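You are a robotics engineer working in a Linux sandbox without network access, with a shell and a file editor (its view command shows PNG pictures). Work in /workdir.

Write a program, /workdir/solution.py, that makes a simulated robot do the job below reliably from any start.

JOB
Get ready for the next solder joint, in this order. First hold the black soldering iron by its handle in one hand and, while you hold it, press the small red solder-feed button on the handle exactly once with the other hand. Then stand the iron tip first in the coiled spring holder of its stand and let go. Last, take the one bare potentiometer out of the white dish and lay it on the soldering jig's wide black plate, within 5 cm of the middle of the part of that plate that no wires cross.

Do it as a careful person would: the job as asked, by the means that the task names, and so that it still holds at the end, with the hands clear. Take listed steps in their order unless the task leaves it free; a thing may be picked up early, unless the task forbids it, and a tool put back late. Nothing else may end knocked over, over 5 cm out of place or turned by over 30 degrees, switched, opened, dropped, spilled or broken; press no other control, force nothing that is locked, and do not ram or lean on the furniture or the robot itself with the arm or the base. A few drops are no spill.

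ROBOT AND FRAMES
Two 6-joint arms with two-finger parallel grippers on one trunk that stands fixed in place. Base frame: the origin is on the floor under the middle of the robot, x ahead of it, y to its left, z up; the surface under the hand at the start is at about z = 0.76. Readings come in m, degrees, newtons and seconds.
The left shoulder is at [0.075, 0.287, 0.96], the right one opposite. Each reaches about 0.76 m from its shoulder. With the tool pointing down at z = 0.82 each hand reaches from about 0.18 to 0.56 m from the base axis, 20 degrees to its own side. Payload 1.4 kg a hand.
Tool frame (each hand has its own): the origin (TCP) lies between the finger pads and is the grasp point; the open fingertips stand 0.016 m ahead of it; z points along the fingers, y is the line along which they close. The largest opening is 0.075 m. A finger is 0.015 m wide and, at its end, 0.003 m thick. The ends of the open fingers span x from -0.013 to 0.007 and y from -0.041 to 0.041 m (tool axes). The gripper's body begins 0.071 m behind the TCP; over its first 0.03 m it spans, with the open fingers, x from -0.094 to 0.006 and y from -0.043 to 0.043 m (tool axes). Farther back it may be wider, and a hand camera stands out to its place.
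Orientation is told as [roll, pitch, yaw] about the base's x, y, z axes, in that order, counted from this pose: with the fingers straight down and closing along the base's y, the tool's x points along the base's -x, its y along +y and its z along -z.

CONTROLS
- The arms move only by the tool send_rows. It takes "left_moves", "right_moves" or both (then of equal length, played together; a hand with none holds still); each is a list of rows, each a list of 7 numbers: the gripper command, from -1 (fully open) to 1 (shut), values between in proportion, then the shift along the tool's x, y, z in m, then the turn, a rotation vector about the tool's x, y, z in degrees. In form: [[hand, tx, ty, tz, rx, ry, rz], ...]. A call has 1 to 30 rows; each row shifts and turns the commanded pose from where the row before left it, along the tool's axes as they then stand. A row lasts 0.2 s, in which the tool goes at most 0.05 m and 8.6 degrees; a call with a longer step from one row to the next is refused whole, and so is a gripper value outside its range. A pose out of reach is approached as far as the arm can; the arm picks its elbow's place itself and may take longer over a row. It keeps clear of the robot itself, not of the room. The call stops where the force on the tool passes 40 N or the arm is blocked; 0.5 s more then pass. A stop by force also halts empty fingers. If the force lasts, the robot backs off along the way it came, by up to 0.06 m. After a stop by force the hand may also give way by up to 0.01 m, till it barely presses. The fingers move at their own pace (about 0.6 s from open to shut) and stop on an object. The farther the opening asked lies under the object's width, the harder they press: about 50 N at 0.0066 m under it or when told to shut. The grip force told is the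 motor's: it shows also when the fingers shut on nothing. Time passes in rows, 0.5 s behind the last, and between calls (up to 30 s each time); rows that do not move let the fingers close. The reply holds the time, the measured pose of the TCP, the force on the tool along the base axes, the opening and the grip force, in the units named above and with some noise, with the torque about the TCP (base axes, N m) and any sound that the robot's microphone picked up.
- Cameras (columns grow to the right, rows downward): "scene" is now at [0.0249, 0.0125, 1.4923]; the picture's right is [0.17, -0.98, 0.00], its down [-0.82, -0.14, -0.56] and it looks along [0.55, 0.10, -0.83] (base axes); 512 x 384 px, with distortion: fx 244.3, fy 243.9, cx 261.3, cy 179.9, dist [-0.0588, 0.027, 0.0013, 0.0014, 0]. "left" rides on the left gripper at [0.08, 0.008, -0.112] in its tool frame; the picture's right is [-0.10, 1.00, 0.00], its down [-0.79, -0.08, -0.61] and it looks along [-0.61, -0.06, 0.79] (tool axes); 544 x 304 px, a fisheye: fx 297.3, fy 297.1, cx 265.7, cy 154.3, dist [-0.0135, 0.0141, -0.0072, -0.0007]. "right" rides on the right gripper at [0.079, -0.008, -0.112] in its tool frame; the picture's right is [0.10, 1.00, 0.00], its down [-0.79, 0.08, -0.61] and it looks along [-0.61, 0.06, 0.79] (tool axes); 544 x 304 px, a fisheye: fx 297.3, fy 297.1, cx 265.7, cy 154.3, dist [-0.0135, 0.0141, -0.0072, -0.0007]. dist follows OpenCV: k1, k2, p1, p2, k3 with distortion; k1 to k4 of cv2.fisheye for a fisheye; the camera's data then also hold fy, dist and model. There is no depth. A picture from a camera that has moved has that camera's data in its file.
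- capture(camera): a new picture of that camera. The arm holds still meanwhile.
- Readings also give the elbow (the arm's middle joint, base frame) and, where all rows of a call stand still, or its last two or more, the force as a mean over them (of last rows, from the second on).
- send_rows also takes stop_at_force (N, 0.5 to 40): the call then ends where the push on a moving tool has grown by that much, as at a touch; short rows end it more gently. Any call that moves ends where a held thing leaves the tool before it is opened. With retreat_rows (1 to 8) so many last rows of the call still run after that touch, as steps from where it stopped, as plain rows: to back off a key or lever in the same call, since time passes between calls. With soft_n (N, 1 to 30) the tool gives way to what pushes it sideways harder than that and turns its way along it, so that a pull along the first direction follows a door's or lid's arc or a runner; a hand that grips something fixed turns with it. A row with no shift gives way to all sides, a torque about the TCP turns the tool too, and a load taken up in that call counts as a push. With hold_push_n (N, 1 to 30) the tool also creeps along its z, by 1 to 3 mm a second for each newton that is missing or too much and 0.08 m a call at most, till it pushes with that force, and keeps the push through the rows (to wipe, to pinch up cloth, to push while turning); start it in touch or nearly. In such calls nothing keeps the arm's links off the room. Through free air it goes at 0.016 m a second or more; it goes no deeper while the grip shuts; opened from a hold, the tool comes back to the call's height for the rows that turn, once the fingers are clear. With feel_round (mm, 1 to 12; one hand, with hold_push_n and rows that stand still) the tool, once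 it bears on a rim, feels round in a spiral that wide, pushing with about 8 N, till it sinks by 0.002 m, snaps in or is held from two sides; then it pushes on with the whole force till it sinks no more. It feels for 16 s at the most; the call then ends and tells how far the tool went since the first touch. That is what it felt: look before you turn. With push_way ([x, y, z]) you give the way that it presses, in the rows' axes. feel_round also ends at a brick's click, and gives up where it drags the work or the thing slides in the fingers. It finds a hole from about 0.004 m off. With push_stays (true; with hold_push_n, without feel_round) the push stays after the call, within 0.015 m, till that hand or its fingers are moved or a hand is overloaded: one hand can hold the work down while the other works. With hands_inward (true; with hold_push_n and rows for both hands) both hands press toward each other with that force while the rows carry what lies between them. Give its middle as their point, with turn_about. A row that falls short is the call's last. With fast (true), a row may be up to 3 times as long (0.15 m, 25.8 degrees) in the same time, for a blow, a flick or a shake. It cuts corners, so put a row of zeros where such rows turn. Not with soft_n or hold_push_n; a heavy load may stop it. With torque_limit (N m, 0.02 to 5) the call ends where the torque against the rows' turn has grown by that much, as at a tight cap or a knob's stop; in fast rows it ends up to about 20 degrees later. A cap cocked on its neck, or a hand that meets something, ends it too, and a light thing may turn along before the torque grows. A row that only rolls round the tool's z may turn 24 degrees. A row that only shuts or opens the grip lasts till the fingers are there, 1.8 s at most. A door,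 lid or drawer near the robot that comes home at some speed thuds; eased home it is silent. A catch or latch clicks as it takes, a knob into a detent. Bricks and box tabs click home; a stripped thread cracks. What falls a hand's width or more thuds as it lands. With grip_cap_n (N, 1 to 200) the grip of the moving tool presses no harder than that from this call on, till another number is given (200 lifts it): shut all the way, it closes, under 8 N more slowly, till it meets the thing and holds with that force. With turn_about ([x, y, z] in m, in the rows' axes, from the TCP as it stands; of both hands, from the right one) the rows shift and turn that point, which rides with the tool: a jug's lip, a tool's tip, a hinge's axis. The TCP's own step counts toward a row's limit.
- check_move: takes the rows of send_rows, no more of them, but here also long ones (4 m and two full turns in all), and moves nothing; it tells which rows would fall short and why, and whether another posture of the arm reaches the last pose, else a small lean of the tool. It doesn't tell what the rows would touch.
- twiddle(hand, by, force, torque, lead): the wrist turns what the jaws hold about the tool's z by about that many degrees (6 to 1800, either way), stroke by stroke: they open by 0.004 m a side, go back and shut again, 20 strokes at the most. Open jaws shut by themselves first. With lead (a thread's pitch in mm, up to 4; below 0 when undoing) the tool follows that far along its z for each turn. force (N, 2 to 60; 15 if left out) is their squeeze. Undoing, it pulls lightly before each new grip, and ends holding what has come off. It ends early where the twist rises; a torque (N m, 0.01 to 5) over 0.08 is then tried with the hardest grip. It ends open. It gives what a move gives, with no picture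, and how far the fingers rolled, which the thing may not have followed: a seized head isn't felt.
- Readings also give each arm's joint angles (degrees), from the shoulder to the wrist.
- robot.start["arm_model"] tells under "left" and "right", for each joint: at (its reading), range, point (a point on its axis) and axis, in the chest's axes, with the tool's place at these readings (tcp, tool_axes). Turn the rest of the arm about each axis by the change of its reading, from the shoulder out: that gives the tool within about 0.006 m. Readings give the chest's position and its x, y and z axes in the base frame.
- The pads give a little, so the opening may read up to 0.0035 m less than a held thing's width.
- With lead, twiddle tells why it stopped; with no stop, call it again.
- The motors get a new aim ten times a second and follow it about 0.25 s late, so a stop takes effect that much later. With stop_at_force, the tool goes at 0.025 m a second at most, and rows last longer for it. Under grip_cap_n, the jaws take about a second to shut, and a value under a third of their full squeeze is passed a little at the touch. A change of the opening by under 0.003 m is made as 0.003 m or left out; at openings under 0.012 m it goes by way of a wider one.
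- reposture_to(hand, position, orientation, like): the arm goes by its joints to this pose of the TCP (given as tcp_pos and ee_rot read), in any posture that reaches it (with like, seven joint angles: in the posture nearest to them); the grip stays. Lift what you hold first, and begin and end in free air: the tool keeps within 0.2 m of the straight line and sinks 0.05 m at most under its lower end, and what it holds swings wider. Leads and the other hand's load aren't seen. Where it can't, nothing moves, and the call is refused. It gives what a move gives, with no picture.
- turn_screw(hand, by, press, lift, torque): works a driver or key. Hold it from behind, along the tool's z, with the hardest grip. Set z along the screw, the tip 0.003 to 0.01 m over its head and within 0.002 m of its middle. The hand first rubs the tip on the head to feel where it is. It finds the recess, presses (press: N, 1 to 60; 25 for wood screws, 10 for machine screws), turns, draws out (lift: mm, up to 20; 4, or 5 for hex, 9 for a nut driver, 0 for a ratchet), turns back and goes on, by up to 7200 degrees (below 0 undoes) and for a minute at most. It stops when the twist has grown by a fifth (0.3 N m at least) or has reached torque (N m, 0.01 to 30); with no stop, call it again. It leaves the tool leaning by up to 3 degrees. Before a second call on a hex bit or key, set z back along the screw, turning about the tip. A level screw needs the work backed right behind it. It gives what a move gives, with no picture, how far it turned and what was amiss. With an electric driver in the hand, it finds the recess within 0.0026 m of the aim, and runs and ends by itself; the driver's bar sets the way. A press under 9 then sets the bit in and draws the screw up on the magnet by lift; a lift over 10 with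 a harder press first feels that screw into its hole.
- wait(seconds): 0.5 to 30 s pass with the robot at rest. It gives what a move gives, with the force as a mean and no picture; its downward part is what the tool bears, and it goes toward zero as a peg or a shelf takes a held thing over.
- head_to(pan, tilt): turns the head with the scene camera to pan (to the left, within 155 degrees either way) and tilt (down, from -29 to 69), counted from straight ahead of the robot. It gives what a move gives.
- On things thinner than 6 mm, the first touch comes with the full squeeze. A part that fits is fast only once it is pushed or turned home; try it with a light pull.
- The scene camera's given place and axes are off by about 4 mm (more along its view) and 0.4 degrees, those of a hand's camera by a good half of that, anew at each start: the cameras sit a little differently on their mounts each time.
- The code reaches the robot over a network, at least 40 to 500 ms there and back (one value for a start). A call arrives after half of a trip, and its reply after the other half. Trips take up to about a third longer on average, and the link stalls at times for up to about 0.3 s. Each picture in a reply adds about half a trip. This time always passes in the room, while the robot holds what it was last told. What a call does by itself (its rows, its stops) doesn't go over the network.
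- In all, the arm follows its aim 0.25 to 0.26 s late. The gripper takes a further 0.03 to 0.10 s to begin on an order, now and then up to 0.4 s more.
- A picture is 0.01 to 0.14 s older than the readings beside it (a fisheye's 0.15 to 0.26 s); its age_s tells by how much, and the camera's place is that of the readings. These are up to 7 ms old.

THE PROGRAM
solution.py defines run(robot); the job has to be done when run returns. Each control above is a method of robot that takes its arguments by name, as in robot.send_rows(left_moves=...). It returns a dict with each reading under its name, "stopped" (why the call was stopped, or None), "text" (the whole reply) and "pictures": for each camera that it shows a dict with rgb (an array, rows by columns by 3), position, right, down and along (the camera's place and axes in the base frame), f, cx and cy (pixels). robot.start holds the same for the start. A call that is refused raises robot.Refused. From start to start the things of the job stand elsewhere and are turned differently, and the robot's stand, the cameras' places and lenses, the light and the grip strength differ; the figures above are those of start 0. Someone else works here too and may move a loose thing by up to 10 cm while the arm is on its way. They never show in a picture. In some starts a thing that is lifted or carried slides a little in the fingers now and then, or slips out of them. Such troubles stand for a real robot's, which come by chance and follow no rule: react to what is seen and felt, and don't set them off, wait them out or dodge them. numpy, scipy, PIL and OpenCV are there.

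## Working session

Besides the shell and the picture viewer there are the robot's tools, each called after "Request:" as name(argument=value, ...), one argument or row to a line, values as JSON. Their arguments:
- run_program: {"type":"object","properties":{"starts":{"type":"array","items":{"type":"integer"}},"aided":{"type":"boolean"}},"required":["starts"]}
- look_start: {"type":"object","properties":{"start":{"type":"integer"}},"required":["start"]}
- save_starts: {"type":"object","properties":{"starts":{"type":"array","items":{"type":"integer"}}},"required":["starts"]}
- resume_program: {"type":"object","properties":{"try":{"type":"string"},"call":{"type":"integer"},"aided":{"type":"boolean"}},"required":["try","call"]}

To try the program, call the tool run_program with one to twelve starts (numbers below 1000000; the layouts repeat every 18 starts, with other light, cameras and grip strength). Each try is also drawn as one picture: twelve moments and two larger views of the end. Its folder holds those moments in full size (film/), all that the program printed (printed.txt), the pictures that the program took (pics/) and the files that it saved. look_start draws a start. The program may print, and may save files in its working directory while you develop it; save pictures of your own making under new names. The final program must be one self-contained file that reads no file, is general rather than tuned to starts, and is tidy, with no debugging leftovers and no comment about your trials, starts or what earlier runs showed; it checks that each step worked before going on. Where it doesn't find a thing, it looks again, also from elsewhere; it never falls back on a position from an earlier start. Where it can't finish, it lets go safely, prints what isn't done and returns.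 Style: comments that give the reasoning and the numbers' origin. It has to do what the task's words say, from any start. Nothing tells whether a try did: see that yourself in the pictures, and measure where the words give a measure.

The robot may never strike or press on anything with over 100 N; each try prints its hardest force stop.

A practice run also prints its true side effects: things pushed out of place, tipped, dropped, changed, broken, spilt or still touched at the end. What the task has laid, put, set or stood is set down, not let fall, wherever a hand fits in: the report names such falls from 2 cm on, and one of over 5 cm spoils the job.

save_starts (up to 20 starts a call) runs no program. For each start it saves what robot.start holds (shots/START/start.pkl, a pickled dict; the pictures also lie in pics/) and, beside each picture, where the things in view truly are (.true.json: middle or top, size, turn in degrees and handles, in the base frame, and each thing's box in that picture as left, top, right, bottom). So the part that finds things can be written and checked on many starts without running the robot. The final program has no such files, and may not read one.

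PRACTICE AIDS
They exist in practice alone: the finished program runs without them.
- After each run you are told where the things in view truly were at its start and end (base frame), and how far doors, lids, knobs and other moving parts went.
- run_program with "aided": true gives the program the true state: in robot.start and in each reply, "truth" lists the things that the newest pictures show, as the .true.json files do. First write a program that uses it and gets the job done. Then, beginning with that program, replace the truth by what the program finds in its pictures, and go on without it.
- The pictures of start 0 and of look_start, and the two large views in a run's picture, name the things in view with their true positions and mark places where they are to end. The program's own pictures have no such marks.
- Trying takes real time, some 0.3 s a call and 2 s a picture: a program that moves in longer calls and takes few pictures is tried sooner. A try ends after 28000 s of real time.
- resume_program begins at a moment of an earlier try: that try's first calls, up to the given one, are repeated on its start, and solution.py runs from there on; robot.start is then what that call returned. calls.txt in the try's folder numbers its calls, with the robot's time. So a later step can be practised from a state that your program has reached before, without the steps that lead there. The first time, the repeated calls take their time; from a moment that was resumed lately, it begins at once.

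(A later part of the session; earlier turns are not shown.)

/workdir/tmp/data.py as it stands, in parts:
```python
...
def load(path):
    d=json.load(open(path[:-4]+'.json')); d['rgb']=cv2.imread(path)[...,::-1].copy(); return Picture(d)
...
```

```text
truly, at the start (base frame, m): soldering iron middle [0.312, -0.301, 0.771], turned 66.0 degrees; solder feed button middle [0.316, -0.302, 0.782], slid to -0.0 (shut 0.0, open 0.002); spring holder top [0.514, -0.216, 0.777], turned -90.0 degrees; jig-held potentiometer middle [0.47, 0.186, 0.773], turned -90.0 degrees; black jig plate top [0.33, -0.005, 0.779], turned -95.0 degrees; lead plug middle [0.327, 0.056, 0.763], turned to -0.1 degrees (shut 0.0, open 100.0); jig-held potentiometer middle [0.295, -0.052, 0.772], turned -95.0 degrees; packing tape roll middle [0.463, -0.324, 0.797], turned -90.0 degrees; jig-held potentiometer middle [0.311, -0.054, 0.772], turned -95.0 degrees; lead wire middle [0.32, 0.12, 0.762], turned to 0.0 degrees (shut 0.0, open 100.0); short paper sheet middle [0.337, -0.258, 0.76], its own corners [[0.261, -0.176, 0.76], [0.247, -0.316, 0.76], [0.411, -0.334, 0.76], [0.429, -0.206, 0.76]], 100% lying open; potentiometer shaft middle [0.294, -0.064, 0.77], turned to 150.0 degrees (shut 0.0, open 300.0); jig-held potentiometer middle [0.326, -0.055, 0.772], turned -95.0 degrees; potentiometer shaft middle [0.31, -0.066, 0.77], turned to 150.0 degrees (shut 0.0, open 300.0); lead wire middle [0.402, 0.029, 0.78], turned to -0.0 degrees (shut 0.0, open 100.0); jig-held potentiometer middle [0.342, -0.056, 0.772], turned -95.0 degrees
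truly, at the end (base frame, m): soldering iron middle [0.53, -0.212, 0.886], turned -160.0 degrees; solder feed button middle [0.519, -0.207, 0.888], slid to -0.0 (shut 0.0, open 0.002); spring holder top [0.514, -0.216, 0.777], turned -90.0 degrees; jig-held potentiometer middle [0.338, -0.005, 0.787], turned -89.0 degrees; black jig plate top [0.33, -0.005, 0.779], turned -95.0 degrees; lead dish middle [0.355, 0.54, 0.773], turned -90.0 degrees; iron cable middle [0.481, -0.391, 0.85]; kitchen scale tare button middle [0.299, 0.67, 0.779], slid to -0.0 (shut 0.0, open 0.002); solder feed tube middle [0.49, -0.429, 0.806]; short paper sheet middle [0.337, -0.258, 0.76], its own corners [[0.261, -0.176, 0.76], [0.248, -0.317, 0.76], [0.412, -0.334, 0.76], [0.43, -0.206, 0.76]], 100% lying open; packing tape roll middle [0.463, -0.324, 0.797], turned -90.0 degrees; heat dial middle [0.52, -0.566, 0.795], turned to 162.0 degrees (shut 0.0, open 270.0); spare solder spool middle [0.52, -0.495, 0.775], turned -90.0 degrees; pen cap middle [0.407, -0.251, 0.763], turned 94.0 degrees; cream card sheet middle [0.404, 0.262, 0.76], its own corners [[0.264, 0.452, 0.76], [0.26, 0.082, 0.76], [0.543, 0.072, 0.761], [0.547, 0.442, 0.76]], 100% lying open; circuit board middle [0.467, -0.314, 0.761], turned -97.0 degrees
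truly, parts that move: solder feed button slides from 0 (shut) to 2 (open) mm: -0 at the start, -0 to 2 on the way, -0 at the end; lead plug turns from 0 (shut) to 100 (open) degrees: -0.1 at the start, -0.4 to -0 on the way, -0.4 at the end; lead wire turns from 0 (shut) to 100 (open) degrees: 0 at the start, 0 to 0 on the way, 0 at the end; potentiometer shaft turns from 0 (shut) to 300 (open) degrees: 150 at the start, 150 to 150 on the way, 150 at the end; potentiometer shaft turns from 0 (shut) to 300 (open) degrees: 150 at the start, 150 to 150 on the way, 150 at the end; lead wire turns from 0 (shut) to 100 (open) degrees: -0 at the start, -0 to -0 on the way, -0 at the end; lead plug turns from 0 (shut) to 100 (open) degrees: -0 at the start, -0 to -0 on the way, -0 at the end; lead plug turns from 0 (shut) to 100 (open) degrees: -0 at the start, -0 to -0 on the way, -0 at the end
While pressing the iron's button and standing it in its coil: the right hand was stopped: stopped in row 4 (right hand): the held thing left the tool; the commanded pose is now the measured one.
While pressing the iron's button and standing it in its coil: the right hand was stopped: stopped in row 4 (right hand): the held thing left the tool; the commanded pose is now the measured one.

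start 417: the program ran to its end; ended at 256 s after 177 calls; force stops 0; side effects: none; picture: runs/045_start417/film.png
truly, at the start (base frame, m): soldering iron middle [0.343, -0.269, 0.771], turned 112.0 degrees; solder feed button middle [0.347, -0.268, 0.782], slid to -0.0 (shut 0.0, open 0.002); spring holder top [0.564, -0.166, 0.777], turned -90.0 degrees; jig-held potentiometer middle [0.52, 0.236, 0.773], turned -90.0 degrees; black jig plate top [0.38, 0.045, 0.779], turned -95.0 degrees; short paper sheet middle [0.387, -0.208, 0.76], its own corners [[0.311, -0.126, 0.76], [0.297, -0.266, 0.761], [0.461, -0.284, 0.76], [0.479, -0.156, 0.76]], 100% lying open; jig-held potentiometer middle [0.345, -0.002, 0.772], turned -95.0 degrees; potentiometer shaft middle [0.344, -0.014, 0.77], turned to 150.0 degrees (shut 0.0, open 300.0); jig-held potentiometer middle [0.361, -0.004, 0.772], turned -95.0 degrees; potentiometer shaft middle [0.36, -0.016, 0.77], turned to 150.0 degrees (shut 0.0, open 300.0); jig-held potentiometer middle [0.376, -0.005, 0.772], turned -95.0 degrees; potentiometer shaft middle [0.375, -0.017, 0.77], turned to 150.0 degrees (shut 0.0, open 300.0); jig-held potentiometer middle [0.392, -0.006, 0.772], turned -95.0 degrees; pen cap middle [0.457, -0.202, 0.763], turned 94.0 degrees; lead plug middle [0.377, 0.106, 0.763], turned to -0.1 degrees (shut 0.0, open 100.0); potentiometer shaft middle [0.391, -0.019, 0.77], turned to 150.0 degrees (shut 0.0, open 300.0)
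truly, at the end (base frame, m): soldering iron middle [0.579, -0.163, 0.887], turned -174.0 degrees; solder feed button middle [0.568, -0.161, 0.889], slid to -0.0 (shut 0.0, open 0.002); spring holder top [0.564, -0.166, 0.777], turned -90.0 degrees; jig-held potentiometer middle [0.386, 0.052, 0.787], turned -82.0 degrees; black jig plate top [0.381, 0.046, 0.779], turned -95.0 degrees; lead dish middle [0.405, 0.59, 0.773], turned -90.0 degrees; kitchen scale tare button middle [0.349, 0.72, 0.779], slid to -0.0 (shut 0.0, open 0.002); solder feed tube middle [0.535, -0.411, 0.809]; cream card sheet middle [0.454, 0.312, 0.76], its own corners [[0.314, 0.502, 0.76], [0.31, 0.132, 0.76], [0.593, 0.122, 0.761], [0.597, 0.492, 0.76]], 100% lying open; iron cable middle [0.542, -0.331, 0.838]; red wire end middle [0.364, 0.21, 0.762], turned to -0.0 degrees (shut 0.0, open 40.0); yellow wire end middle [0.367, 0.21, 0.762], turned to -0.0 degrees (shut 0.0, open 40.0); short paper sheet middle [0.387, -0.208, 0.76], its own corners [[0.311, -0.126, 0.76], [0.297, -0.266, 0.76], [0.461, -0.284, 0.76], [0.479, -0.156, 0.76]], 100% lying open; wire lead middle [0.366, 0.205, 0.762], turned 95.0 degrees; wire lead middle [0.438, 0.228, 0.765], turned -71.0 degrees; packing tape roll middle [0.513, -0.274, 0.797], turned -90.0 degrees
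truly, parts that move: solder feed button slides from 0 (shut) to 2 (open) mm: -0 at the start, -0 to 1.8 on the way, -0 at the end; potentiometer shaft turns from 0 (shut) to 300 (open) degrees: 150 at the start, 150 to 150 on the way, 150 at the end; potentiometer shaft turns from 0 (shut) to 300 (open) degrees: 150 at the start, 150 to 150 on the way, 150 at the end; potentiometer shaft turns from 0 (shut) to 300 (open) degrees: 150 at the start, 150 to 150 on the way, 150 at the end; lead plug turns from 0 (shut) to 100 (open) degrees: -0.1 at the start, -0.4 to -0 on the way, -0.4 at the end; potentiometer shaft turns from 0 (shut) to 300 (open) degrees: 150 at the start, 150 to 150 on the way, 150 at the end; lead plug turns from 0 (shut) to 100 (open) degrees: -0 at the start, -0 to -0 on the way, -0 at the end; lead plug turns from 0 (shut) to 100 (open) degrees: -0 at the start, -0 to -0 on the way, -0 at the end

start 418: the program ran to its end; ended at 238 s after 204 calls; force stops 0; side effects: none; picture: runs/045_start418/film.png
truly, at the start (base frame, m): soldering iron middle [0.421, -0.235, 0.771], turned 110.0 degrees; solder feed button middle [0.424, -0.233, 0.782], slid to -0.0 (shut 0.0, open 0.002); spring holder top [0.614, -0.166, 0.777], turned -90.0 degrees; jig-held potentiometer middle [0.57, 0.236, 0.773], turned -90.0 degrees; black jig plate top [0.43, 0.045, 0.779], turned -95.0 degrees; jig-held potentiometer middle [0.395, -0.002, 0.772], turned -95.0 degrees; jig-held potentiometer middle [0.411, -0.004, 0.772], turned -95.0 degrees; lead plug middle [0.427, 0.106, 0.763], turned to -0.1 degrees (shut 0.0, open 100.0); jig-held potentiometer middle [0.426, -0.005, 0.772], turned -95.0 degrees; jig-held potentiometer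 middle [0.442, -0.006, 0.772], turned -95.0 degrees; jig-held potentiometer middle [0.457, -0.008, 0.772], turned -95.0 degrees; soldering jig middle [0.469, -0.004, 0.77], turned -95.0 degrees; jig-held potentiometer middle [0.473, -0.009, 0.772], turned -95.0 degrees; lead wire middle [0.505, 0.022, 0.78], turned to -0.7 degrees (shut 0.0, open 100.0); lead plug middle [0.507, 0.114, 0.777], turned to 0.0 degrees (shut 0.0, open 100.0); jig-held potentiometer middle [0.489, -0.01, 0.772], turned -95.0 degrees
truly, at the end (base frame, m): soldering iron middle [0.629, -0.16, 0.886], turned -160.0 degrees; solder feed button middle [0.617, -0.159, 0.889], slid to -0.0 (shut 0.0, open 0.002); spring holder top [0.614, -0.166, 0.777], turned -90.0 degrees; jig-held potentiometer middle [0.449, 0.028, 0.786], turned -117.0 degrees; black jig plate top [0.43, 0.045, 0.779], turned -95.0 degrees; lead dish middle [0.455, 0.59, 0.773], turned -90.0 degrees; kitchen scale tare button middle [0.399, 0.72, 0.779], slid to -0.0 (shut 0.0, open 0.002); iron cable middle [0.571, -0.34, 0.85]; cream card sheet middle [0.504, 0.312, 0.76], its own corners [[0.364, 0.502, 0.76], [0.36, 0.132, 0.76], [0.643, 0.122, 0.761], [0.647, 0.492, 0.76]], 100% lying open; solder feed tube middle [0.584, -0.386, 0.809]; red wire end middle [0.414, 0.21, 0.762], turned to -0.0 degrees (shut 0.0, open 40.0); yellow wire end middle [0.417, 0.21, 0.762], turned to 0.0 degrees (shut 0.0, open 40.0); short paper sheet middle [0.437, -0.208, 0.76], its own corners [[0.361, -0.126, 0.76], [0.347, -0.266, 0.76], [0.511, -0.285, 0.76], [0.529, -0.156, 0.76]], 100% lying open; wire lead middle [0.416, 0.205, 0.762], turned 95.0 degrees; wire lead middle [0.488, 0.228, 0.765], turned -71.0 degrees; wire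 lead middle [0.49, 0.225, 0.762], turned -73.0 degrees
truly, parts that move: solder feed button slides from 0 (shut) to 2 (open) mm: -0 at the start, -0 to 1.5 on the way, -0 at the end; lead plug turns from 0 (shut) to 100 (open) degrees: -0.1 at the start, -0.1 to -0.1 on the way, -0.1 at the end; lead wire turns from 0 (shut) to 100 (open) degrees: -0.7 at the start, -0.7 to 0 on the way, -0 at the end; lead plug turns from 0 (shut) to 100 (open) degrees: 0 at the start, 0 to 0 on the way, 0 at the end; lead plug turns from 0 (shut) to 100 (open) degrees: -0 at the start, -0 to -0 on the way, -0 at the end; lead plug turns from 0 (shut) to 100 (open) degrees: -0 at the start, -0 to -0 on the way, -0 at the end; lead plug turns from 0 (shut) to 100 (open) degrees: -0 at the start, -0 to -0 on the way, -0 at the end; lead plug turns from 0 (shut) to 100 (open) degrees: -0 at the start, -0 to -0 on the way, -0 at the end

start 419: the program ran to its end; ended at 262 s after 224 calls; force stops 0; side effects: none; picture: runs/045_start419/film.png
truly, at the start (base frame, m): soldering iron middle [0.443, -0.255, 0.771], turned 105.0 degrees; solder feed button middle [0.447, -0.254, 0.782], slid to -0.0 (shut 0.0, open 0.002); spring holder top [0.664, -0.166, 0.777], turned -90.0 degrees; jig-held potentiometer middle [0.62, 0.236, 0.773], turned -90.0 degrees; black jig plate top [0.48, 0.045, 0.779], turned -95.0 degrees; short paper sheet middle [0.487, -0.208, 0.76], its own corners [[0.411, -0.126, 0.76], [0.397, -0.266, 0.76], [0.561, -0.284, 0.76], [0.579, -0.156, 0.76]], 100% lying open; jig-held potentiometer middle [0.445, -0.002, 0.772], turned -95.0 degrees; jig-held potentiometer middle [0.461, -0.004, 0.772], turned -95.0 degrees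; jig-held potentiometer middle [0.476, -0.005, 0.772], turned -95.0 degrees; lead plug middle [0.477, 0.106, 0.763], turned to -0.2 degrees (shut 0.0, open 100.0); jig-held potentiometer middle [0.492, -0.006, 0.772], turned -95.0 degrees; pen cap middle [0.557, -0.202, 0.763], turned 94.0 degrees; lower paper sheet middle [0.528, -0.095, 0.76], its own corners [[0.426, 0.012, 0.76], [0.405, -0.178, 0.761], [0.63, -0.204, 0.76], [0.65, -0.011, 0.76]], 100% lying open; jig-held potentiometer middle [0.508, -0.008, 0.772], turned -95.0 degrees; soldering jig middle [0.519, -0.004, 0.77], turned -95.0 degrees; jig-held potentiometer middle [0.523, -0.009, 0.772], turned -95.0 degrees
truly, at the end (base frame, m): soldering iron middle [0.677, -0.157, 0.886], turned -142.0 degrees; solder feed button middle [0.665, -0.158, 0.889], slid to -0.0 (shut 0.0, open 0.002); spring holder top [0.664, -0.166, 0.777], turned -90.0 degrees; jig-held potentiometer middle [0.498, 0.059, 0.787], turned -107.0 degrees; black jig plate top [0.481, 0.045, 0.779], turned -95.0 degrees; lead dish middle [0.505, 0.59, 0.773], turned -90.0 degrees; kitchen scale tare button middle [0.449, 0.72, 0.779], slid to -0.0 (shut 0.0, open 0.002); red wire end middle [0.465, 0.21, 0.762], turned to 0.0 degrees (shut 0.0, open 40.0); yellow wire end middle [0.467, 0.21, 0.762], turned to 0.0 degrees (shut 0.0, open 40.0); cream card sheet middle [0.554, 0.312, 0.76], its own corners [[0.414, 0.502, 0.76], [0.41, 0.132, 0.76], [0.693, 0.122, 0.761], [0.697, 0.492, 0.76]], 100% lying open; wire lead middle [0.466, 0.204, 0.762], turned 95.0 degrees; wire lead middle [0.538, 0.228, 0.765], turned -71.0 degrees; short paper sheet middle [0.487, -0.208, 0.76], its own corners [[0.411, -0.126, 0.76], [0.397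, -0.266, 0.76], [0.561, -0.284, 0.76], [0.579, -0.156, 0.76]], 100% lying open; lead wire middle [0.47, 0.17, 0.762], turned to 0.0 degrees (shut 0.0, open 100.0); wire lead middle [0.54, 0.225, 0.762], turned -73.0 degrees
truly, parts that move: solder feed button slides from 0 (shut) to 2 (open) mm: -0 at the start, -0 to 2 on the way, -0 at the end; lead plug turns from 0 (shut) to 100 (open) degrees: -0.2 at the start, -0.4 to -0.2 on the way, -0.3 at the end; lead plug turns from 0 (shut) to 100 (open) degrees: -0 at the start, -0 to -0 on the way, -0 at the end; lead plug turns from 0 (shut) to 100 (open) degrees: -0 at the start, -0 to -0 on the way, -0 at the end; lead plug turns from 0 (shut) to 100 (open) degrees: -0 at the start, -0 to -0 on the way, -0 at the end; lead wire turns from 0 (shut) to 100 (open) degrees: -0 at the start, -0 to -0 on the way, -0 at the end; lead wire turns from 0 (shut) to 100 (open) degrees: 0 at the start, 0 to 0 on the way, 0 at the end; lead wire turns from 0 (shut) to 100 (open) degrees: -0 at the start, -0 to -0 on the way, -0 at the end
While pressing the iron's button and standing it in its coil: the right hand was stopped: stopped in row 1 (right hand): the held thing left the tool; the commanded pose is now the measured one.

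start 420: the program ran to its end; ended at 213 s after 165 calls; force stops 0; side effects: none; picture: runs/045_start420/film.png
truly, at the start (base frame, m): soldering iron middle [0.297, -0.317, 0.771], turned 70.0 degrees; solder feed button middle [0.3, -0.318, 0.782], slid to -0.0 (shut 0.0, open 0.002); spring holder top [0.514, -0.216, 0.777], turned -90.0 degrees; jig-held potentiometer middle [0.47, 0.186, 0.773], turned -90.0 degrees; black jig plate top [0.33, -0.005, 0.779], turned -95.0 degrees; jig-held potentiometer middle [0.295, -0.052, 0.772], turned -95.0 degrees; jig-held potentiometer middle [0.311, -0.054, 0.772], turned -95.0 degrees; lead plug middle [0.327, 0.056, 0.763], turned to -0.1 degrees (shut 0.0, open 100.0); short paper sheet middle [0.337, -0.258, 0.76], its own corners [[0.261, -0.176, 0.76], [0.247, -0.316, 0.761], [0.411, -0.334, 0.76], [0.429, -0.206, 0.76]], 100% lying open; jig-held potentiometer middle [0.326, -0.055, 0.772], turned -95.0 degrees; potentiometer shaft middle [0.294, -0.064, 0.77], turned to 150.0 degrees (shut 0.0, open 300.0); potentiometer shaft middle [0.31, -0.066, 0.77], turned to 150.0 degrees (shut 0.0, open 300.0); jig-held potentiometer middle [0.342, -0.056, 0.772], turned -95.0 degrees; potentiometer shaft middle [0.325, -0.067, 0.77], turned to 150.0 degrees (shut 0.0, open 300.0); soldering jig middle [0.369, -0.054, 0.77], turned -95.0 degrees; lead wire middle [0.402, 0.029, 0.78], turned to -0.0 degrees (shut 0.0, open 100.0)
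truly, at the end (base frame, m): soldering iron middle [0.53, -0.216, 0.886], turned -179.0 degrees; solder feed button middle [0.519, -0.21, 0.889], slid to -0.0 (shut 0.0, open 0.002); spring holder top [0.514, -0.216, 0.777], turned -90.0 degrees; jig-held potentiometer middle [0.333, 0.013, 0.786], turned -85.0 degrees; black jig plate top [0.33, -0.005, 0.779], turned -95.0 degrees; lead dish middle [0.355, 0.54, 0.773], turned -90.0 degrees; iron cable middle [0.482, -0.393, 0.85]; solder feed tube middle [0.489, -0.435, 0.806]; short paper sheet middle [0.337, -0.258, 0.76], its own corners [[0.261, -0.176, 0.76], [0.247, -0.316, 0.76], [0.411, -0.334, 0.76], [0.429, -0.206, 0.76]], 100% lying open; packing tape roll middle [0.463, -0.324, 0.797], turned -90.0 degrees; cream card sheet middle [0.404, 0.262, 0.76], its own corners [[0.264, 0.452, 0.76], [0.26, 0.082, 0.76], [0.543, 0.072, 0.761], [0.547, 0.442, 0.76]], 100% lying open; heat dial middle [0.52, -0.566, 0.795], turned to 162.0 degrees (shut 0.0, open 270.0); spare solder spool middle [0.52, -0.495, 0.775], turned -90.0 degrees; pen cap middle [0.407, -0.251, 0.763], turned 95.0 degrees; circuit board middle [0.467, -0.314, 0.761], turned -97.0 degrees; kitchen scale middle [0.385, 0.725, 0.769], turned -90.0 degrees
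truly, parts that move: solder feed button slides from 0 (shut) to 2 (open) mm: -0 at the start, -0 to 2 on the way, -0 at the end; lead plug turns from 0 (shut) to 100 (open) degrees: -0.1 at the start, -0.1 to -0.1 on the way, -0.1 at the end; potentiometer shaft turns from 0 (shut) to 300 (open) degrees: 150 at the start, 150 to 150 on the way, 150 at the end; potentiometer shaft turns from 0 (shut) to 300 (open) degrees: 150 at the start, 150 to 150 on the way, 150 at the end; potentiometer shaft turns from 0 (shut) to 300 (open) degrees: 150 at the start, 150 to 150 on the way, 150 at the end; lead wire turns from 0 (shut) to 100 (open) degrees: -0 at the start, -0 to -0 on the way, 0 at the end; lead plug turns from 0 (shut) to 100 (open) degrees: -0 at the start, -0 to -0 on the way, -0 at the end; lead plug turns from 0 (shut) to 100 (open) degrees: -0 at the start, -0 to -0 on the way, -0 at the end

start 421: the program ran to its end; ended at 219 s after 185 calls; force stops 0; side effects: none; picture: runs/045_start421/film.png
truly, at the start (base frame, m): soldering iron middle [0.418, -0.19, 0.771], turned 102.0 degrees; solder feed button middle [0.422, -0.188, 0.782], slid to -0.0 (shut 0.0, open 0.002); spring holder top [0.614, -0.116, 0.777], turned -90.0 degrees; jig-held potentiometer middle [0.57, 0.286, 0.773], turned -90.0 degrees; black jig plate top [0.43, 0.095, 0.779], turned -95.0 degrees; short paper sheet middle [0.437, -0.158, 0.76], its own corners [[0.361, -0.076, 0.76], [0.347, -0.216, 0.76], [0.511, -0.234, 0.76], [0.529, -0.106, 0.76]], 100% lying open; jig-held potentiometer middle [0.395, 0.048, 0.772], turned -95.0 degrees; potentiometer shaft middle [0.41, 0.034, 0.77], turned to 150.0 degrees (shut 0.0, open 300.0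); jig-held potentiometer middle [0.411, 0.046, 0.772], turned -95.0 degrees; lead plug middle [0.427, 0.156, 0.763], turned to -0.1 degrees (shut 0.0, open 100.0); lower paper sheet middle [0.478, -0.045, 0.76], its own corners [[0.376, 0.062, 0.76], [0.355, -0.128, 0.761], [0.58, -0.154, 0.76], [0.6, 0.039, 0.76]], 100% lying open; jig-held potentiometer middle [0.426, 0.045, 0.772], turned -95.0 degrees; pen cap middle [0.507, -0.152, 0.763], turned 94.0 degrees; jig-held potentiometer middle [0.442, 0.044, 0.772], turned -95.0 degrees; jig-held potentiometer middle [0.457, 0.042, 0.772], turned -95.0 degrees; soldering jig middle [0.469, 0.046, 0.77], turned -95.0 degrees
truly, at the end (base frame, m): soldering iron middle [0.628, -0.11, 0.887], turned -158.0 degrees; solder feed button middle [0.616, -0.109, 0.889], slid to -0.0 (shut 0.0, open 0.002); spring holder top [0.614, -0.116, 0.777], turned -90.0 degrees; jig-held potentiometer middle [0.442, 0.104, 0.787], turned -91.0 degrees; black jig plate top [0.43, 0.095, 0.779], turned -95.0 degrees; red wire end middle [0.414, 0.26, 0.762], turned to -0.0 degrees (shut 0.0, open 40.0); yellow wire end middle [0.417, 0.26, 0.762], turned to 0.0 degrees (shut 0.0, open 40.0); lead dish middle [0.455, 0.64, 0.773], turned -90.0 degrees; wire lead middle [0.416, 0.255, 0.762], turned 95.0 degrees; cream card sheet middle [0.504, 0.362, 0.76], its own corners [[0.364, 0.552, 0.76], [0.36, 0.182, 0.76], [0.643, 0.172, 0.761], [0.647, 0.542, 0.76]], 100% lying open; wire lead middle [0.488, 0.278, 0.765], turned -71.0 degrees; lead wire middle [0.42, 0.22, 0.762], turned to 0.0 degrees (shut 0.0, open 100.0); wire lead middle [0.49, 0.275, 0.762], turned -73.0 degrees; red wire end middle [0.491, 0.274, 0.766], turned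 to -0.0 degrees (shut 0.0, open 40.0); yellow wire end middle [0.49, 0.273, 0.764], turned to -0.1 degrees (shut 0.0, open 40.0); wire lead middle [0.499, 0.271, 0.762], turned -65.0 degrees
truly, parts that move: solder feed button slides from 0 (shut) to 2 (open) mm: -0 at the start, -0 to 2 on the way, -0 at the end; potentiometer shaft turns from 0 (shut) to 300 (open) degrees: 150 at the start, 150 to 150 on the way, 150 at the end; lead plug turns from 0 (shut) to 100 (open) degrees: -0.1 at the start, -0.4 to 0 on the way, -0.4 at the end; lead plug turns from 0 (shut) to 100 (open) degrees: -0 at the start, -0 to -0 on the way, -0 at the end; lead plug turns from 0 (shut) to 100 (open) degrees: 0 at the start, 0 to 0 on the way, 0 at the end; lead plug turns from 0 (shut) to 100 (open) degrees: -0 at the start, -0 to -0 on the way, -0 at the end; lead wire turns from 0 (shut) to 100 (open) degrees: 0 at the start, 0 to 0 on the way, 0 at the end; lead plug turns from 0 (shut) to 100 (open) degrees: -0 at the start, -0 to -0 on the way, -0 at the end
```

View /workdir/runs/045_start416/film.png

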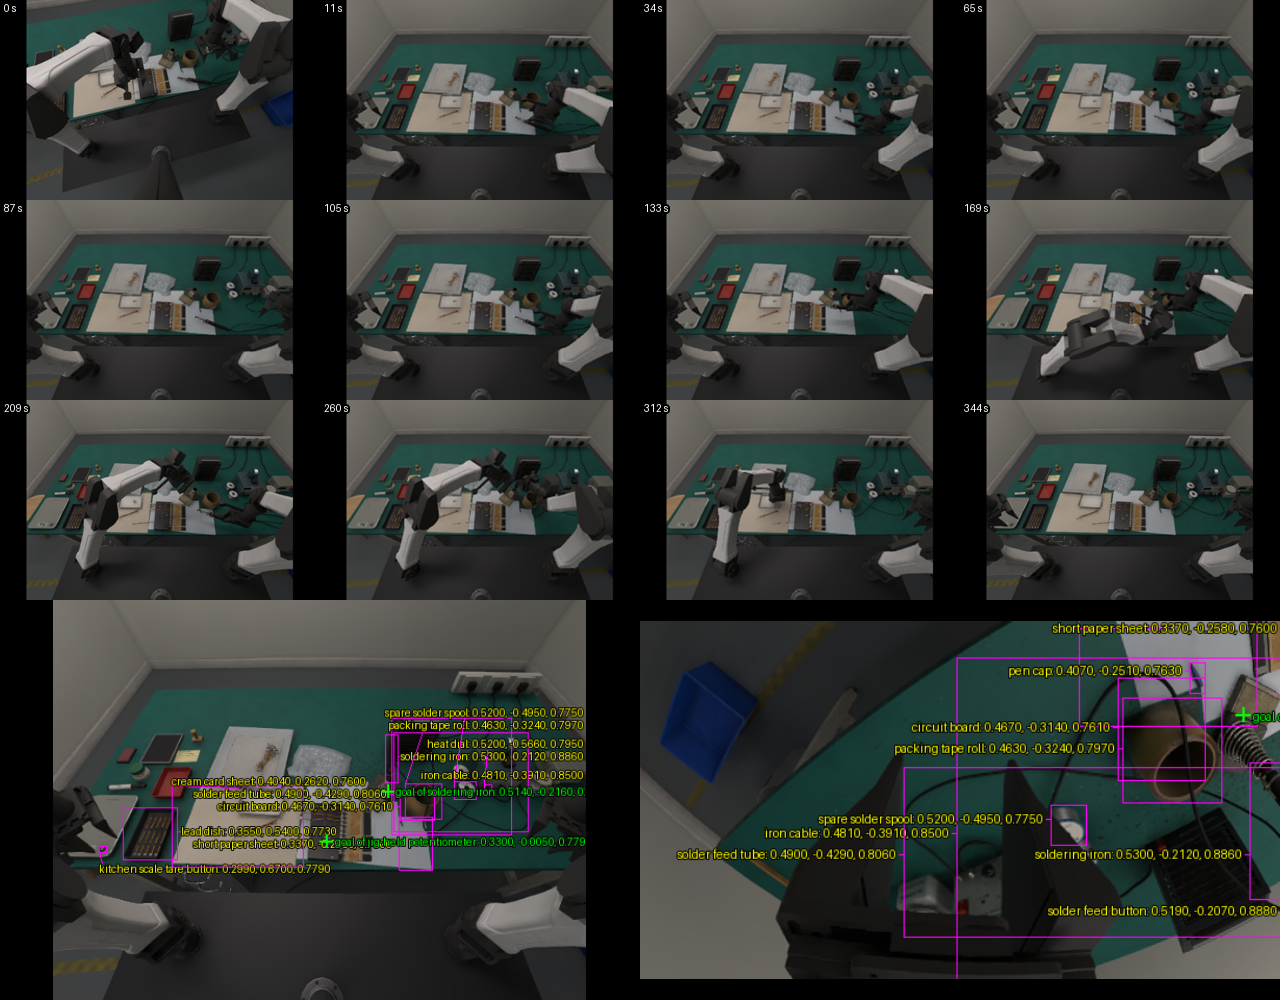

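```bash
cd /workdir; for s in 416 419; do echo == $s; ls runs/045_start$s; grep -n -i -E "left the tool|heard|thud" runs/045_start$s/calls.txt | cut -c1-260; done; head -3 runs/045_start416/calls.txt | cut -c1-300
```

```text
== 416
calls.txt
film
film.png
pics
printed.txt
solution.py
== 419
calls.txt
film
film.png
pics
printed.txt
solution.py
1 3.9 s send_rows
2 5.4 s head_to
3 5.7 s capture
```

```bash
cd /workdir; ls runs/045_start416/film runs/045_start416/pics | head -30; python3 - <<'E'
import glob,json,numpy as np
from PIL import Image, ImageDraw
import re
ims=[]
for s in range(410,422):
    f=sorted(glob.glob(f'runs/045_start{s}/pics/*scene.png'))[-1]
    j=json.load(open(f[:-4]+'.json'))
    im=Image.open(f).convert('RGB')
    ims.append((s,im))
W=Image.new('RGB',(4*400,3*300))
for k,(s,im) in enumerate(ims):
    c=im.crop((210,70,410,220)).resize((400,300),Image.LANCZOS)
    a=np.asarray(c,np.float32); a=255*(a/np.percentile(a,99.5)).clip(0,1)**0.65
    c=Image.fromarray(a.astype(np.uint8)); ImageDraw.Draw(c).text((4,4),str(s),fill='yellow')
    W.paste(c,(k%4*400,k//4*300))
W.save('tmp/ends45.png')
E
```

```text
runs/045_start416/film:
00_0s.png
01_11s.png
02_34s.png
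03_65s.png
04_87s.png
05_105s.png
06_133s.png
07_169s.png
08_209s.png
09_260s.png
10_312s.png
11_344s.png

runs/045_start416/pics:
000_left.json
000_left.png
000_right.json
000_right.png
000_scene.json
000_scene.png
004_scene.json
004_scene.png
005_scene.json
005_scene.png
007_right.json
007_right.png
010_right.json
010_right.png
012_right.json
```

View /workdir/tmp/ends45.png

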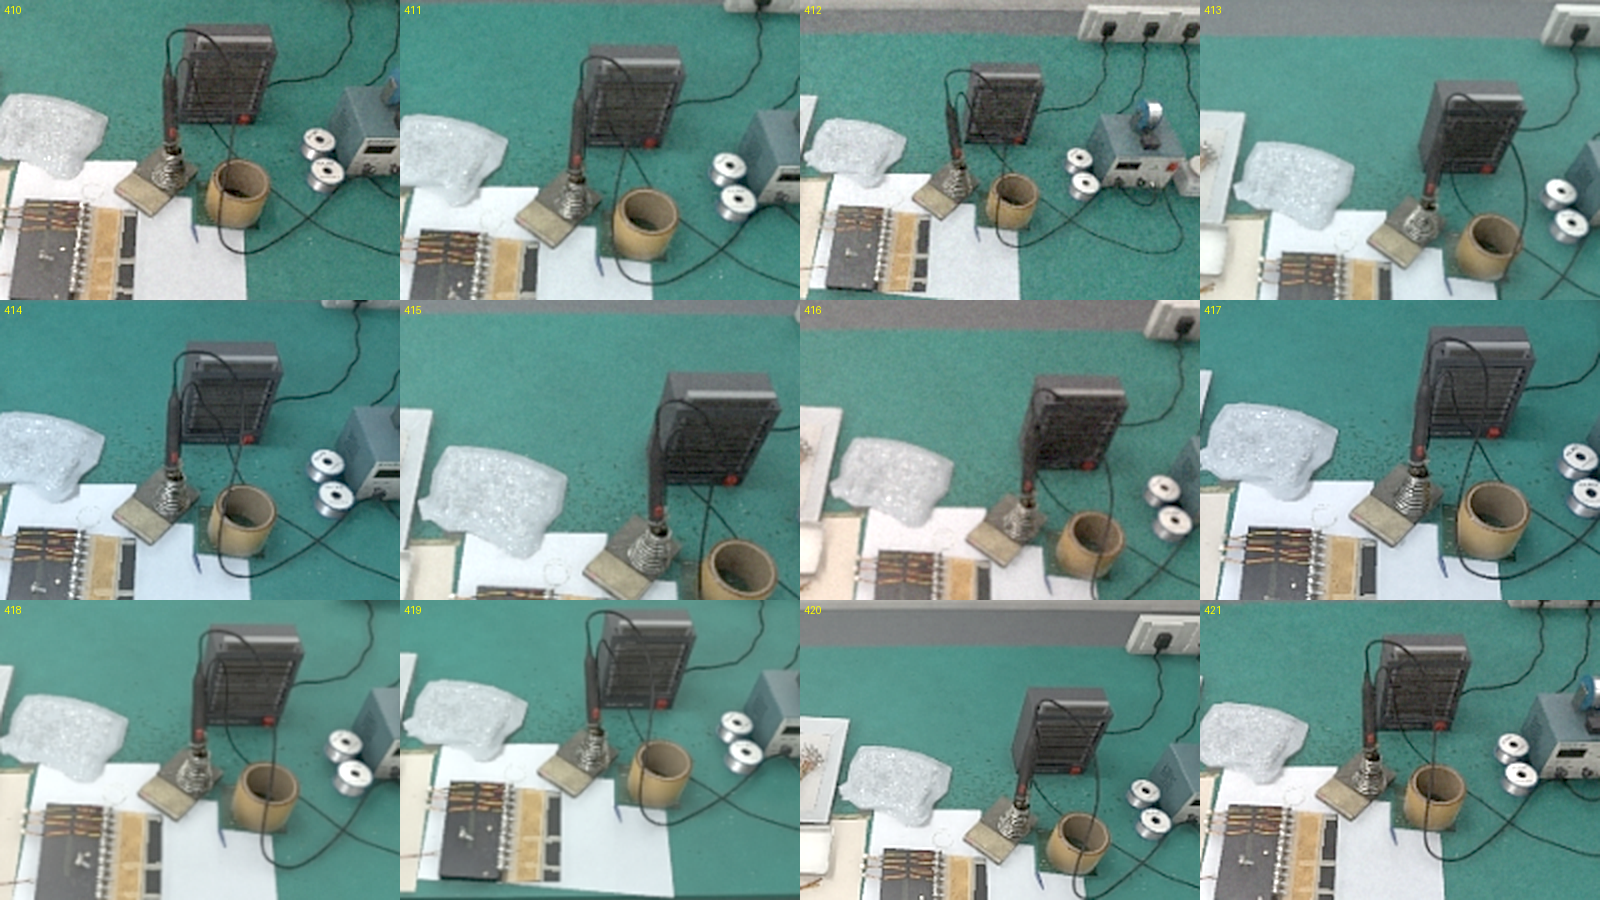

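Request:
run_program(
  starts=[438,456,422,423,424,425,426,427,474,444,435,492],
)

```text
start 438: the program ran to its end; ended at 262 s after 206 calls; force stops 0; side effects: none; picture: runs/046_start438/film.png
truly, at the start (base frame, m): soldering iron middle [0.297, -0.317, 0.771], turned 70.0 degrees; solder feed button middle [0.3, -0.318, 0.782], slid to -0.0 (shut 0.0, open 0.002); spring holder top [0.514, -0.216, 0.777], turned -90.0 degrees; jig-held potentiometer middle [0.47, 0.186, 0.773], turned -90.0 degrees; black jig plate top [0.33, -0.005, 0.779], turned -95.0 degrees; jig-held potentiometer middle [0.295, -0.052, 0.772], turned -95.0 degrees; jig-held potentiometer middle [0.311, -0.054, 0.772], turned -95.0 degrees; lead plug middle [0.327, 0.056, 0.763], turned to -0.1 degrees (shut 0.0, open 100.0); jig-held potentiometer middle [0.326, -0.055, 0.772], turned -95.0 degrees; potentiometer shaft middle [0.294, -0.064, 0.77], turned to 150.0 degrees (shut 0.0, open 300.0); potentiometer shaft middle [0.31, -0.066, 0.77], turned to 150.0 degrees (shut 0.0, open 300.0); jig-held potentiometer middle [0.342, -0.056, 0.772], turned -95.0 degrees; lead wire middle [0.402, 0.029, 0.78], turned to -0.0 degrees (shut 0.0, open 100.0); soldering jig middle [0.369, -0.054, 0.77], turned -95.0 degrees; jig-held potentiometer middle [0.357, -0.058, 0.772], turned -95.0 degrees; lead wire middle [0.405, -0.028, 0.78], turned to -0.7 degrees (shut 0.0, open 100.0)
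truly, at the end (base frame, m): soldering iron middle [0.53, -0.219, 0.886], turned 171.0 degrees; solder feed button middle [0.522, -0.21, 0.888], slid to -0.0 (shut 0.0, open 0.002); spring holder top [0.514, -0.216, 0.777], turned -90.0 degrees; jig-held potentiometer middle [0.349, 0.009, 0.787], turned -93.0 degrees; black jig plate top [0.33, -0.005, 0.779], turned -95.0 degrees; lead dish middle [0.355, 0.54, 0.773], turned -90.0 degrees; iron cable middle [0.48, -0.398, 0.85]; solder feed tube middle [0.489, -0.437, 0.805]; short paper sheet middle [0.337, -0.258, 0.76], its own corners [[0.26, -0.176, 0.76], [0.247, -0.317, 0.76], [0.411, -0.334, 0.76], [0.429, -0.206, 0.76]], 100% lying open; packing tape roll middle [0.463, -0.324, 0.797], turned -90.0 degrees; cream card sheet middle [0.404, 0.262, 0.76], its own corners [[0.264, 0.452, 0.76], [0.26, 0.082, 0.76], [0.543, 0.072, 0.761], [0.547, 0.442, 0.76]], 100% lying open; heat dial middle [0.52, -0.566, 0.795], turned to 162.0 degrees (shut 0.0, open 270.0); spare solder spool middle [0.52, -0.495, 0.775], turned -90.0 degrees; pen cap middle [0.407, -0.252, 0.763], turned 95.0 degrees; circuit board middle [0.467, -0.314, 0.761], turned -97.0 degrees; kitchen scale middle [0.385, 0.725, 0.769], turned -90.0 degrees
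truly, parts that move: solder feed button slides from 0 (shut) to 2 (open) mm: -0 at the start, -0 to 2 on the way, -0 at the end; lead plug turns from 0 (shut) to 100 (open) degrees: -0.1 at the start, -0.1 to -0 on the way, -0 at the end; potentiometer shaft turns from 0 (shut) to 300 (open) degrees: 150 at the start, 150 to 150 on the way, 150 at the end; potentiometer shaft turns from 0 (shut) to 300 (open) degrees: 150 at the start, 150 to 150 on the way, 150 at the end; lead wire turns from 0 (shut) to 100 (open) degrees: -0 at the start, -0 to -0 on the way, -0 at the end; lead wire turns from 0 (shut) to 100 (open) degrees: -0.7 at the start, -0.7 to -0.7 on the way, -0.7 at the end; lead plug turns from 0 (shut) to 100 (open) degrees: -0 at the start, -0 to -0 on the way, -0 at the end; lead plug turns from 0 (shut) to 100 (open) degrees: -0 at the start, -0 to -0 on the way, -0 at the end
While pressing the iron's button and standing it in its coil: the right hand was stopped: stopped in row 4 (right hand): the held thing left the tool; the commanded pose is now the measured one.

start 456: the program ran to its end; ended at 299 s after 188 calls; force stops 0; side effects: none; picture: runs/046_start456/film.png
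truly, at the start (base frame, m): soldering iron middle [0.297, -0.317, 0.771], turned 70.0 degrees; solder feed button middle [0.3, -0.318, 0.782], slid to -0.0 (shut 0.0, open 0.002); spring holder top [0.514, -0.216, 0.777], turned -90.0 degrees; jig-held potentiometer middle [0.47, 0.186, 0.773], turned -90.0 degrees; black jig plate top [0.33, -0.005, 0.779], turned -95.0 degrees; lead plug middle [0.327, 0.056, 0.763], turned to -0.1 degrees (shut 0.0, open 100.0); jig-held potentiometer middle [0.295, -0.052, 0.772], turned -95.0 degrees; jig-held potentiometer middle [0.311, -0.054, 0.772], turned -95.0 degrees; jig-held potentiometer middle [0.326, -0.055, 0.772], turned -95.0 degrees; potentiometer shaft middle [0.294, -0.064, 0.77], turned to 150.0 degrees (shut 0.0, open 300.0); potentiometer shaft middle [0.31, -0.066, 0.77], turned to 150.0 degrees (shut 0.0, open 300.0); lead wire middle [0.322, 0.1, 0.762], turned to -0.2 degrees (shut 0.0, open 100.0); jig-held potentiometer middle [0.342, -0.056, 0.772], turned -95.0 degrees; potentiometer shaft middle [0.325, -0.067, 0.77], turned to 150.0 degrees (shut 0.0, open 300.0); lead wire middle [0.402, 0.029, 0.78], turned to -0.0 degrees (shut 0.0, open 100.0); soldering jig middle [0.369, -0.054, 0.77], turned -95.0 degrees
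truly, at the end (base frame, m): soldering iron middle [0.53, -0.215, 0.886], turned -170.0 degrees; solder feed button middle [0.52, -0.208, 0.888], slid to -0.0 (shut 0.0, open 0.002); spring holder top [0.514, -0.216, 0.777], turned -90.0 degrees; jig-held potentiometer middle [0.349, 0.007, 0.787], turned -98.0 degrees; black jig plate top [0.331, -0.004, 0.779], turned -95.0 degrees; lead dish middle [0.355, 0.54, 0.773], turned -90.0 degrees; iron cable middle [0.483, -0.391, 0.849]; kitchen scale tare button middle [0.299, 0.67, 0.779], slid to -0.0 (shut 0.0, open 0.002); solder feed tube middle [0.488, -0.435, 0.806]; short paper sheet middle [0.337, -0.258, 0.76], its own corners [[0.261, -0.176, 0.76], [0.247, -0.317, 0.76], [0.411, -0.334, 0.76], [0.429, -0.206, 0.76]], 100% lying open; packing tape roll middle [0.463, -0.324, 0.797], turned -90.0 degrees; cream card sheet middle [0.404, 0.262, 0.76], its own corners [[0.264, 0.452, 0.76], [0.26, 0.082, 0.76], [0.543, 0.072, 0.761], [0.547, 0.442, 0.76]], 100% lying open; heat dial middle [0.52, -0.566, 0.795], turned to 162.0 degrees (shut 0.0, open 270.0); spare solder spool middle [0.52, -0.495, 0.775], turned -90.0 degrees; pen cap middle [0.407, -0.251, 0.763], turned 94.0 degrees; circuit board middle [0.467, -0.314, 0.761], turned -97.0 degrees
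truly, parts that move: solder feed button slides from 0 (shut) to 2 (open) mm: -0 at the start, -0 to 2 on the way, -0 at the end; lead plug turns from 0 (shut) to 100 (open) degrees: -0.1 at the start, -0.1 to -0.1 on the way, -0.1 at the end; potentiometer shaft turns from 0 (shut) to 300 (open) degrees: 150 at the start, 150 to 150 on the way, 150 at the end; potentiometer shaft turns from 0 (shut) to 300 (open) degrees: 150 at the start, 150 to 150 on the way, 150 at the end; lead wire turns from 0 (shut) to 100 (open) degrees: -0.2 at the start, -0.8 to -0.2 on the way, -0.8 at the end; potentiometer shaft turns from 0 (shut) to 300 (open) degrees: 150 at the start, 150 to 150 on the way, 150 at the end; lead wire turns from 0 (shut) to 100 (open) degrees: -0 at the start, -0 to -0 on the way, -0 at the end; lead plug turns from 0 (shut) to 100 (open) degrees: -0 at the start, -0 to -0 on the way, -0 at the end

start 422: the program ran to its end; ended at 196 s after 180 calls; force stops 0; side effects: lead was pushed out of place; wired pot was pushed out of place; picture: runs/046_start422/film.png
truly, at the start (base frame, m): soldering iron middle [0.365, -0.299, 0.771], turned 96.0 degrees; solder feed button middle [0.369, -0.298, 0.782], slid to -0.0 (shut 0.0, open 0.002); spring holder top [0.564, -0.216, 0.777], turned -90.0 degrees; jig-held potentiometer middle [0.52, 0.186, 0.773], turned -90.0 degrees; black jig plate top [0.38, -0.005, 0.779], turned -95.0 degrees; lead plug middle [0.377, 0.056, 0.763], turned to -0.2 degrees (shut 0.0, open 100.0); jig-held potentiometer middle [0.345, -0.052, 0.772], turned -95.0 degrees; jig-held potentiometer middle [0.361, -0.054, 0.772], turned -95.0 degrees; jig-held potentiometer middle [0.376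, -0.055, 0.772], turned -95.0 degrees; jig-held potentiometer middle [0.392, -0.056, 0.772], turned -95.0 degrees; soldering jig middle [0.419, -0.054, 0.77], turned -95.0 degrees; jig-held potentiometer middle [0.407, -0.058, 0.772], turned -95.0 degrees; short paper sheet middle [0.387, -0.258, 0.76], its own corners [[0.311, -0.176, 0.76], [0.297, -0.316, 0.76], [0.461, -0.334, 0.76], [0.479, -0.206, 0.76]], 100% lying open; lead plug middle [0.457, 0.063, 0.777], turned to 0.0 degrees (shut 0.0, open 100.0); jig-held potentiometer middle [0.423, -0.059, 0.772], turned -95.0 degrees; lead wire middle [0.455, -0.028, 0.78], turned to -0.7 degrees (shut 0.0, open 100.0)
truly, at the end (base frame, m): soldering iron middle [0.578, -0.208, 0.886], turned -145.0 degrees; solder feed button middle [0.566, -0.207, 0.888], slid to -0.0 (shut 0.0, open 0.002); spring holder top [0.564, -0.216, 0.777], turned -90.0 degrees; jig-held potentiometer middle [0.388, -0.015, 0.787], turned -99.0 degrees; black jig plate top [0.38, -0.005, 0.779], turned -95.0 degrees; lead dish middle [0.405, 0.54, 0.773], turned -90.0 degrees; iron cable middle [0.533, -0.379, 0.852]; solder feed tube middle [0.532, -0.437, 0.812]; short paper sheet middle [0.387, -0.258, 0.76], its own corners [[0.311, -0.176, 0.76], [0.297, -0.316, 0.76], [0.461, -0.334, 0.76], [0.479, -0.206, 0.76]], 100% lying open; packing tape roll middle [0.513, -0.324, 0.797], turned -90.0 degrees; kitchen scale middle [0.435, 0.725, 0.769], turned -90.0 degrees; pen cap middle [0.457, -0.252, 0.763], turned 95.0 degrees; cream card sheet middle [0.454, 0.262, 0.76], its own corners [[0.314, 0.452, 0.76], [0.31, 0.082, 0.76], [0.593, 0.072, 0.761], [0.597, 0.442, 0.76]], 100% lying open; heat dial middle [0.57, -0.566,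 0.795], turned to 162.0 degrees (shut 0.0, open 270.0); circuit board middle [0.517, -0.314, 0.761], turned -97.0 degrees; spare solder spool middle [0.57, -0.495, 0.775], turned -90.0 degrees
truly, parts that move: solder feed button slides from 0 (shut) to 2 (open) mm: -0 at the start, -0 to 1.9 on the way, -0 at the end; lead plug turns from 0 (shut) to 100 (open) degrees: -0.2 at the start, -0.2 to -0.2 on the way, -0.2 at the end; lead plug turns from 0 (shut) to 100 (open) degrees: 0 at the start, 0 to 0 on the way, 0 at the end; lead wire turns from 0 (shut) to 100 (open) degrees: -0.7 at the start, -0.7 to 0 on the way, 0 at the end; lead plug turns from 0 (shut) to 100 (open) degrees: -0 at the start, -0 to -0 on the way, -0 at the end; lead plug turns from 0 (shut) to 100 (open) degrees: -0 at the start, -0 to -0 on the way, -0 at the end; lead plug turns from 0 (shut) to 100 (open) degrees: -0 at the start, -0 to -0 on the way, -0 at the end; lead plug turns from 0 (shut) to 100 (open) degrees: -0 at the start, -0 to -0 on the way, -0 at the end

start 423: the program ran to its end; ended at 243 s after 203 calls; force stops 0; side effects: none; picture: runs/046_start423/film.png
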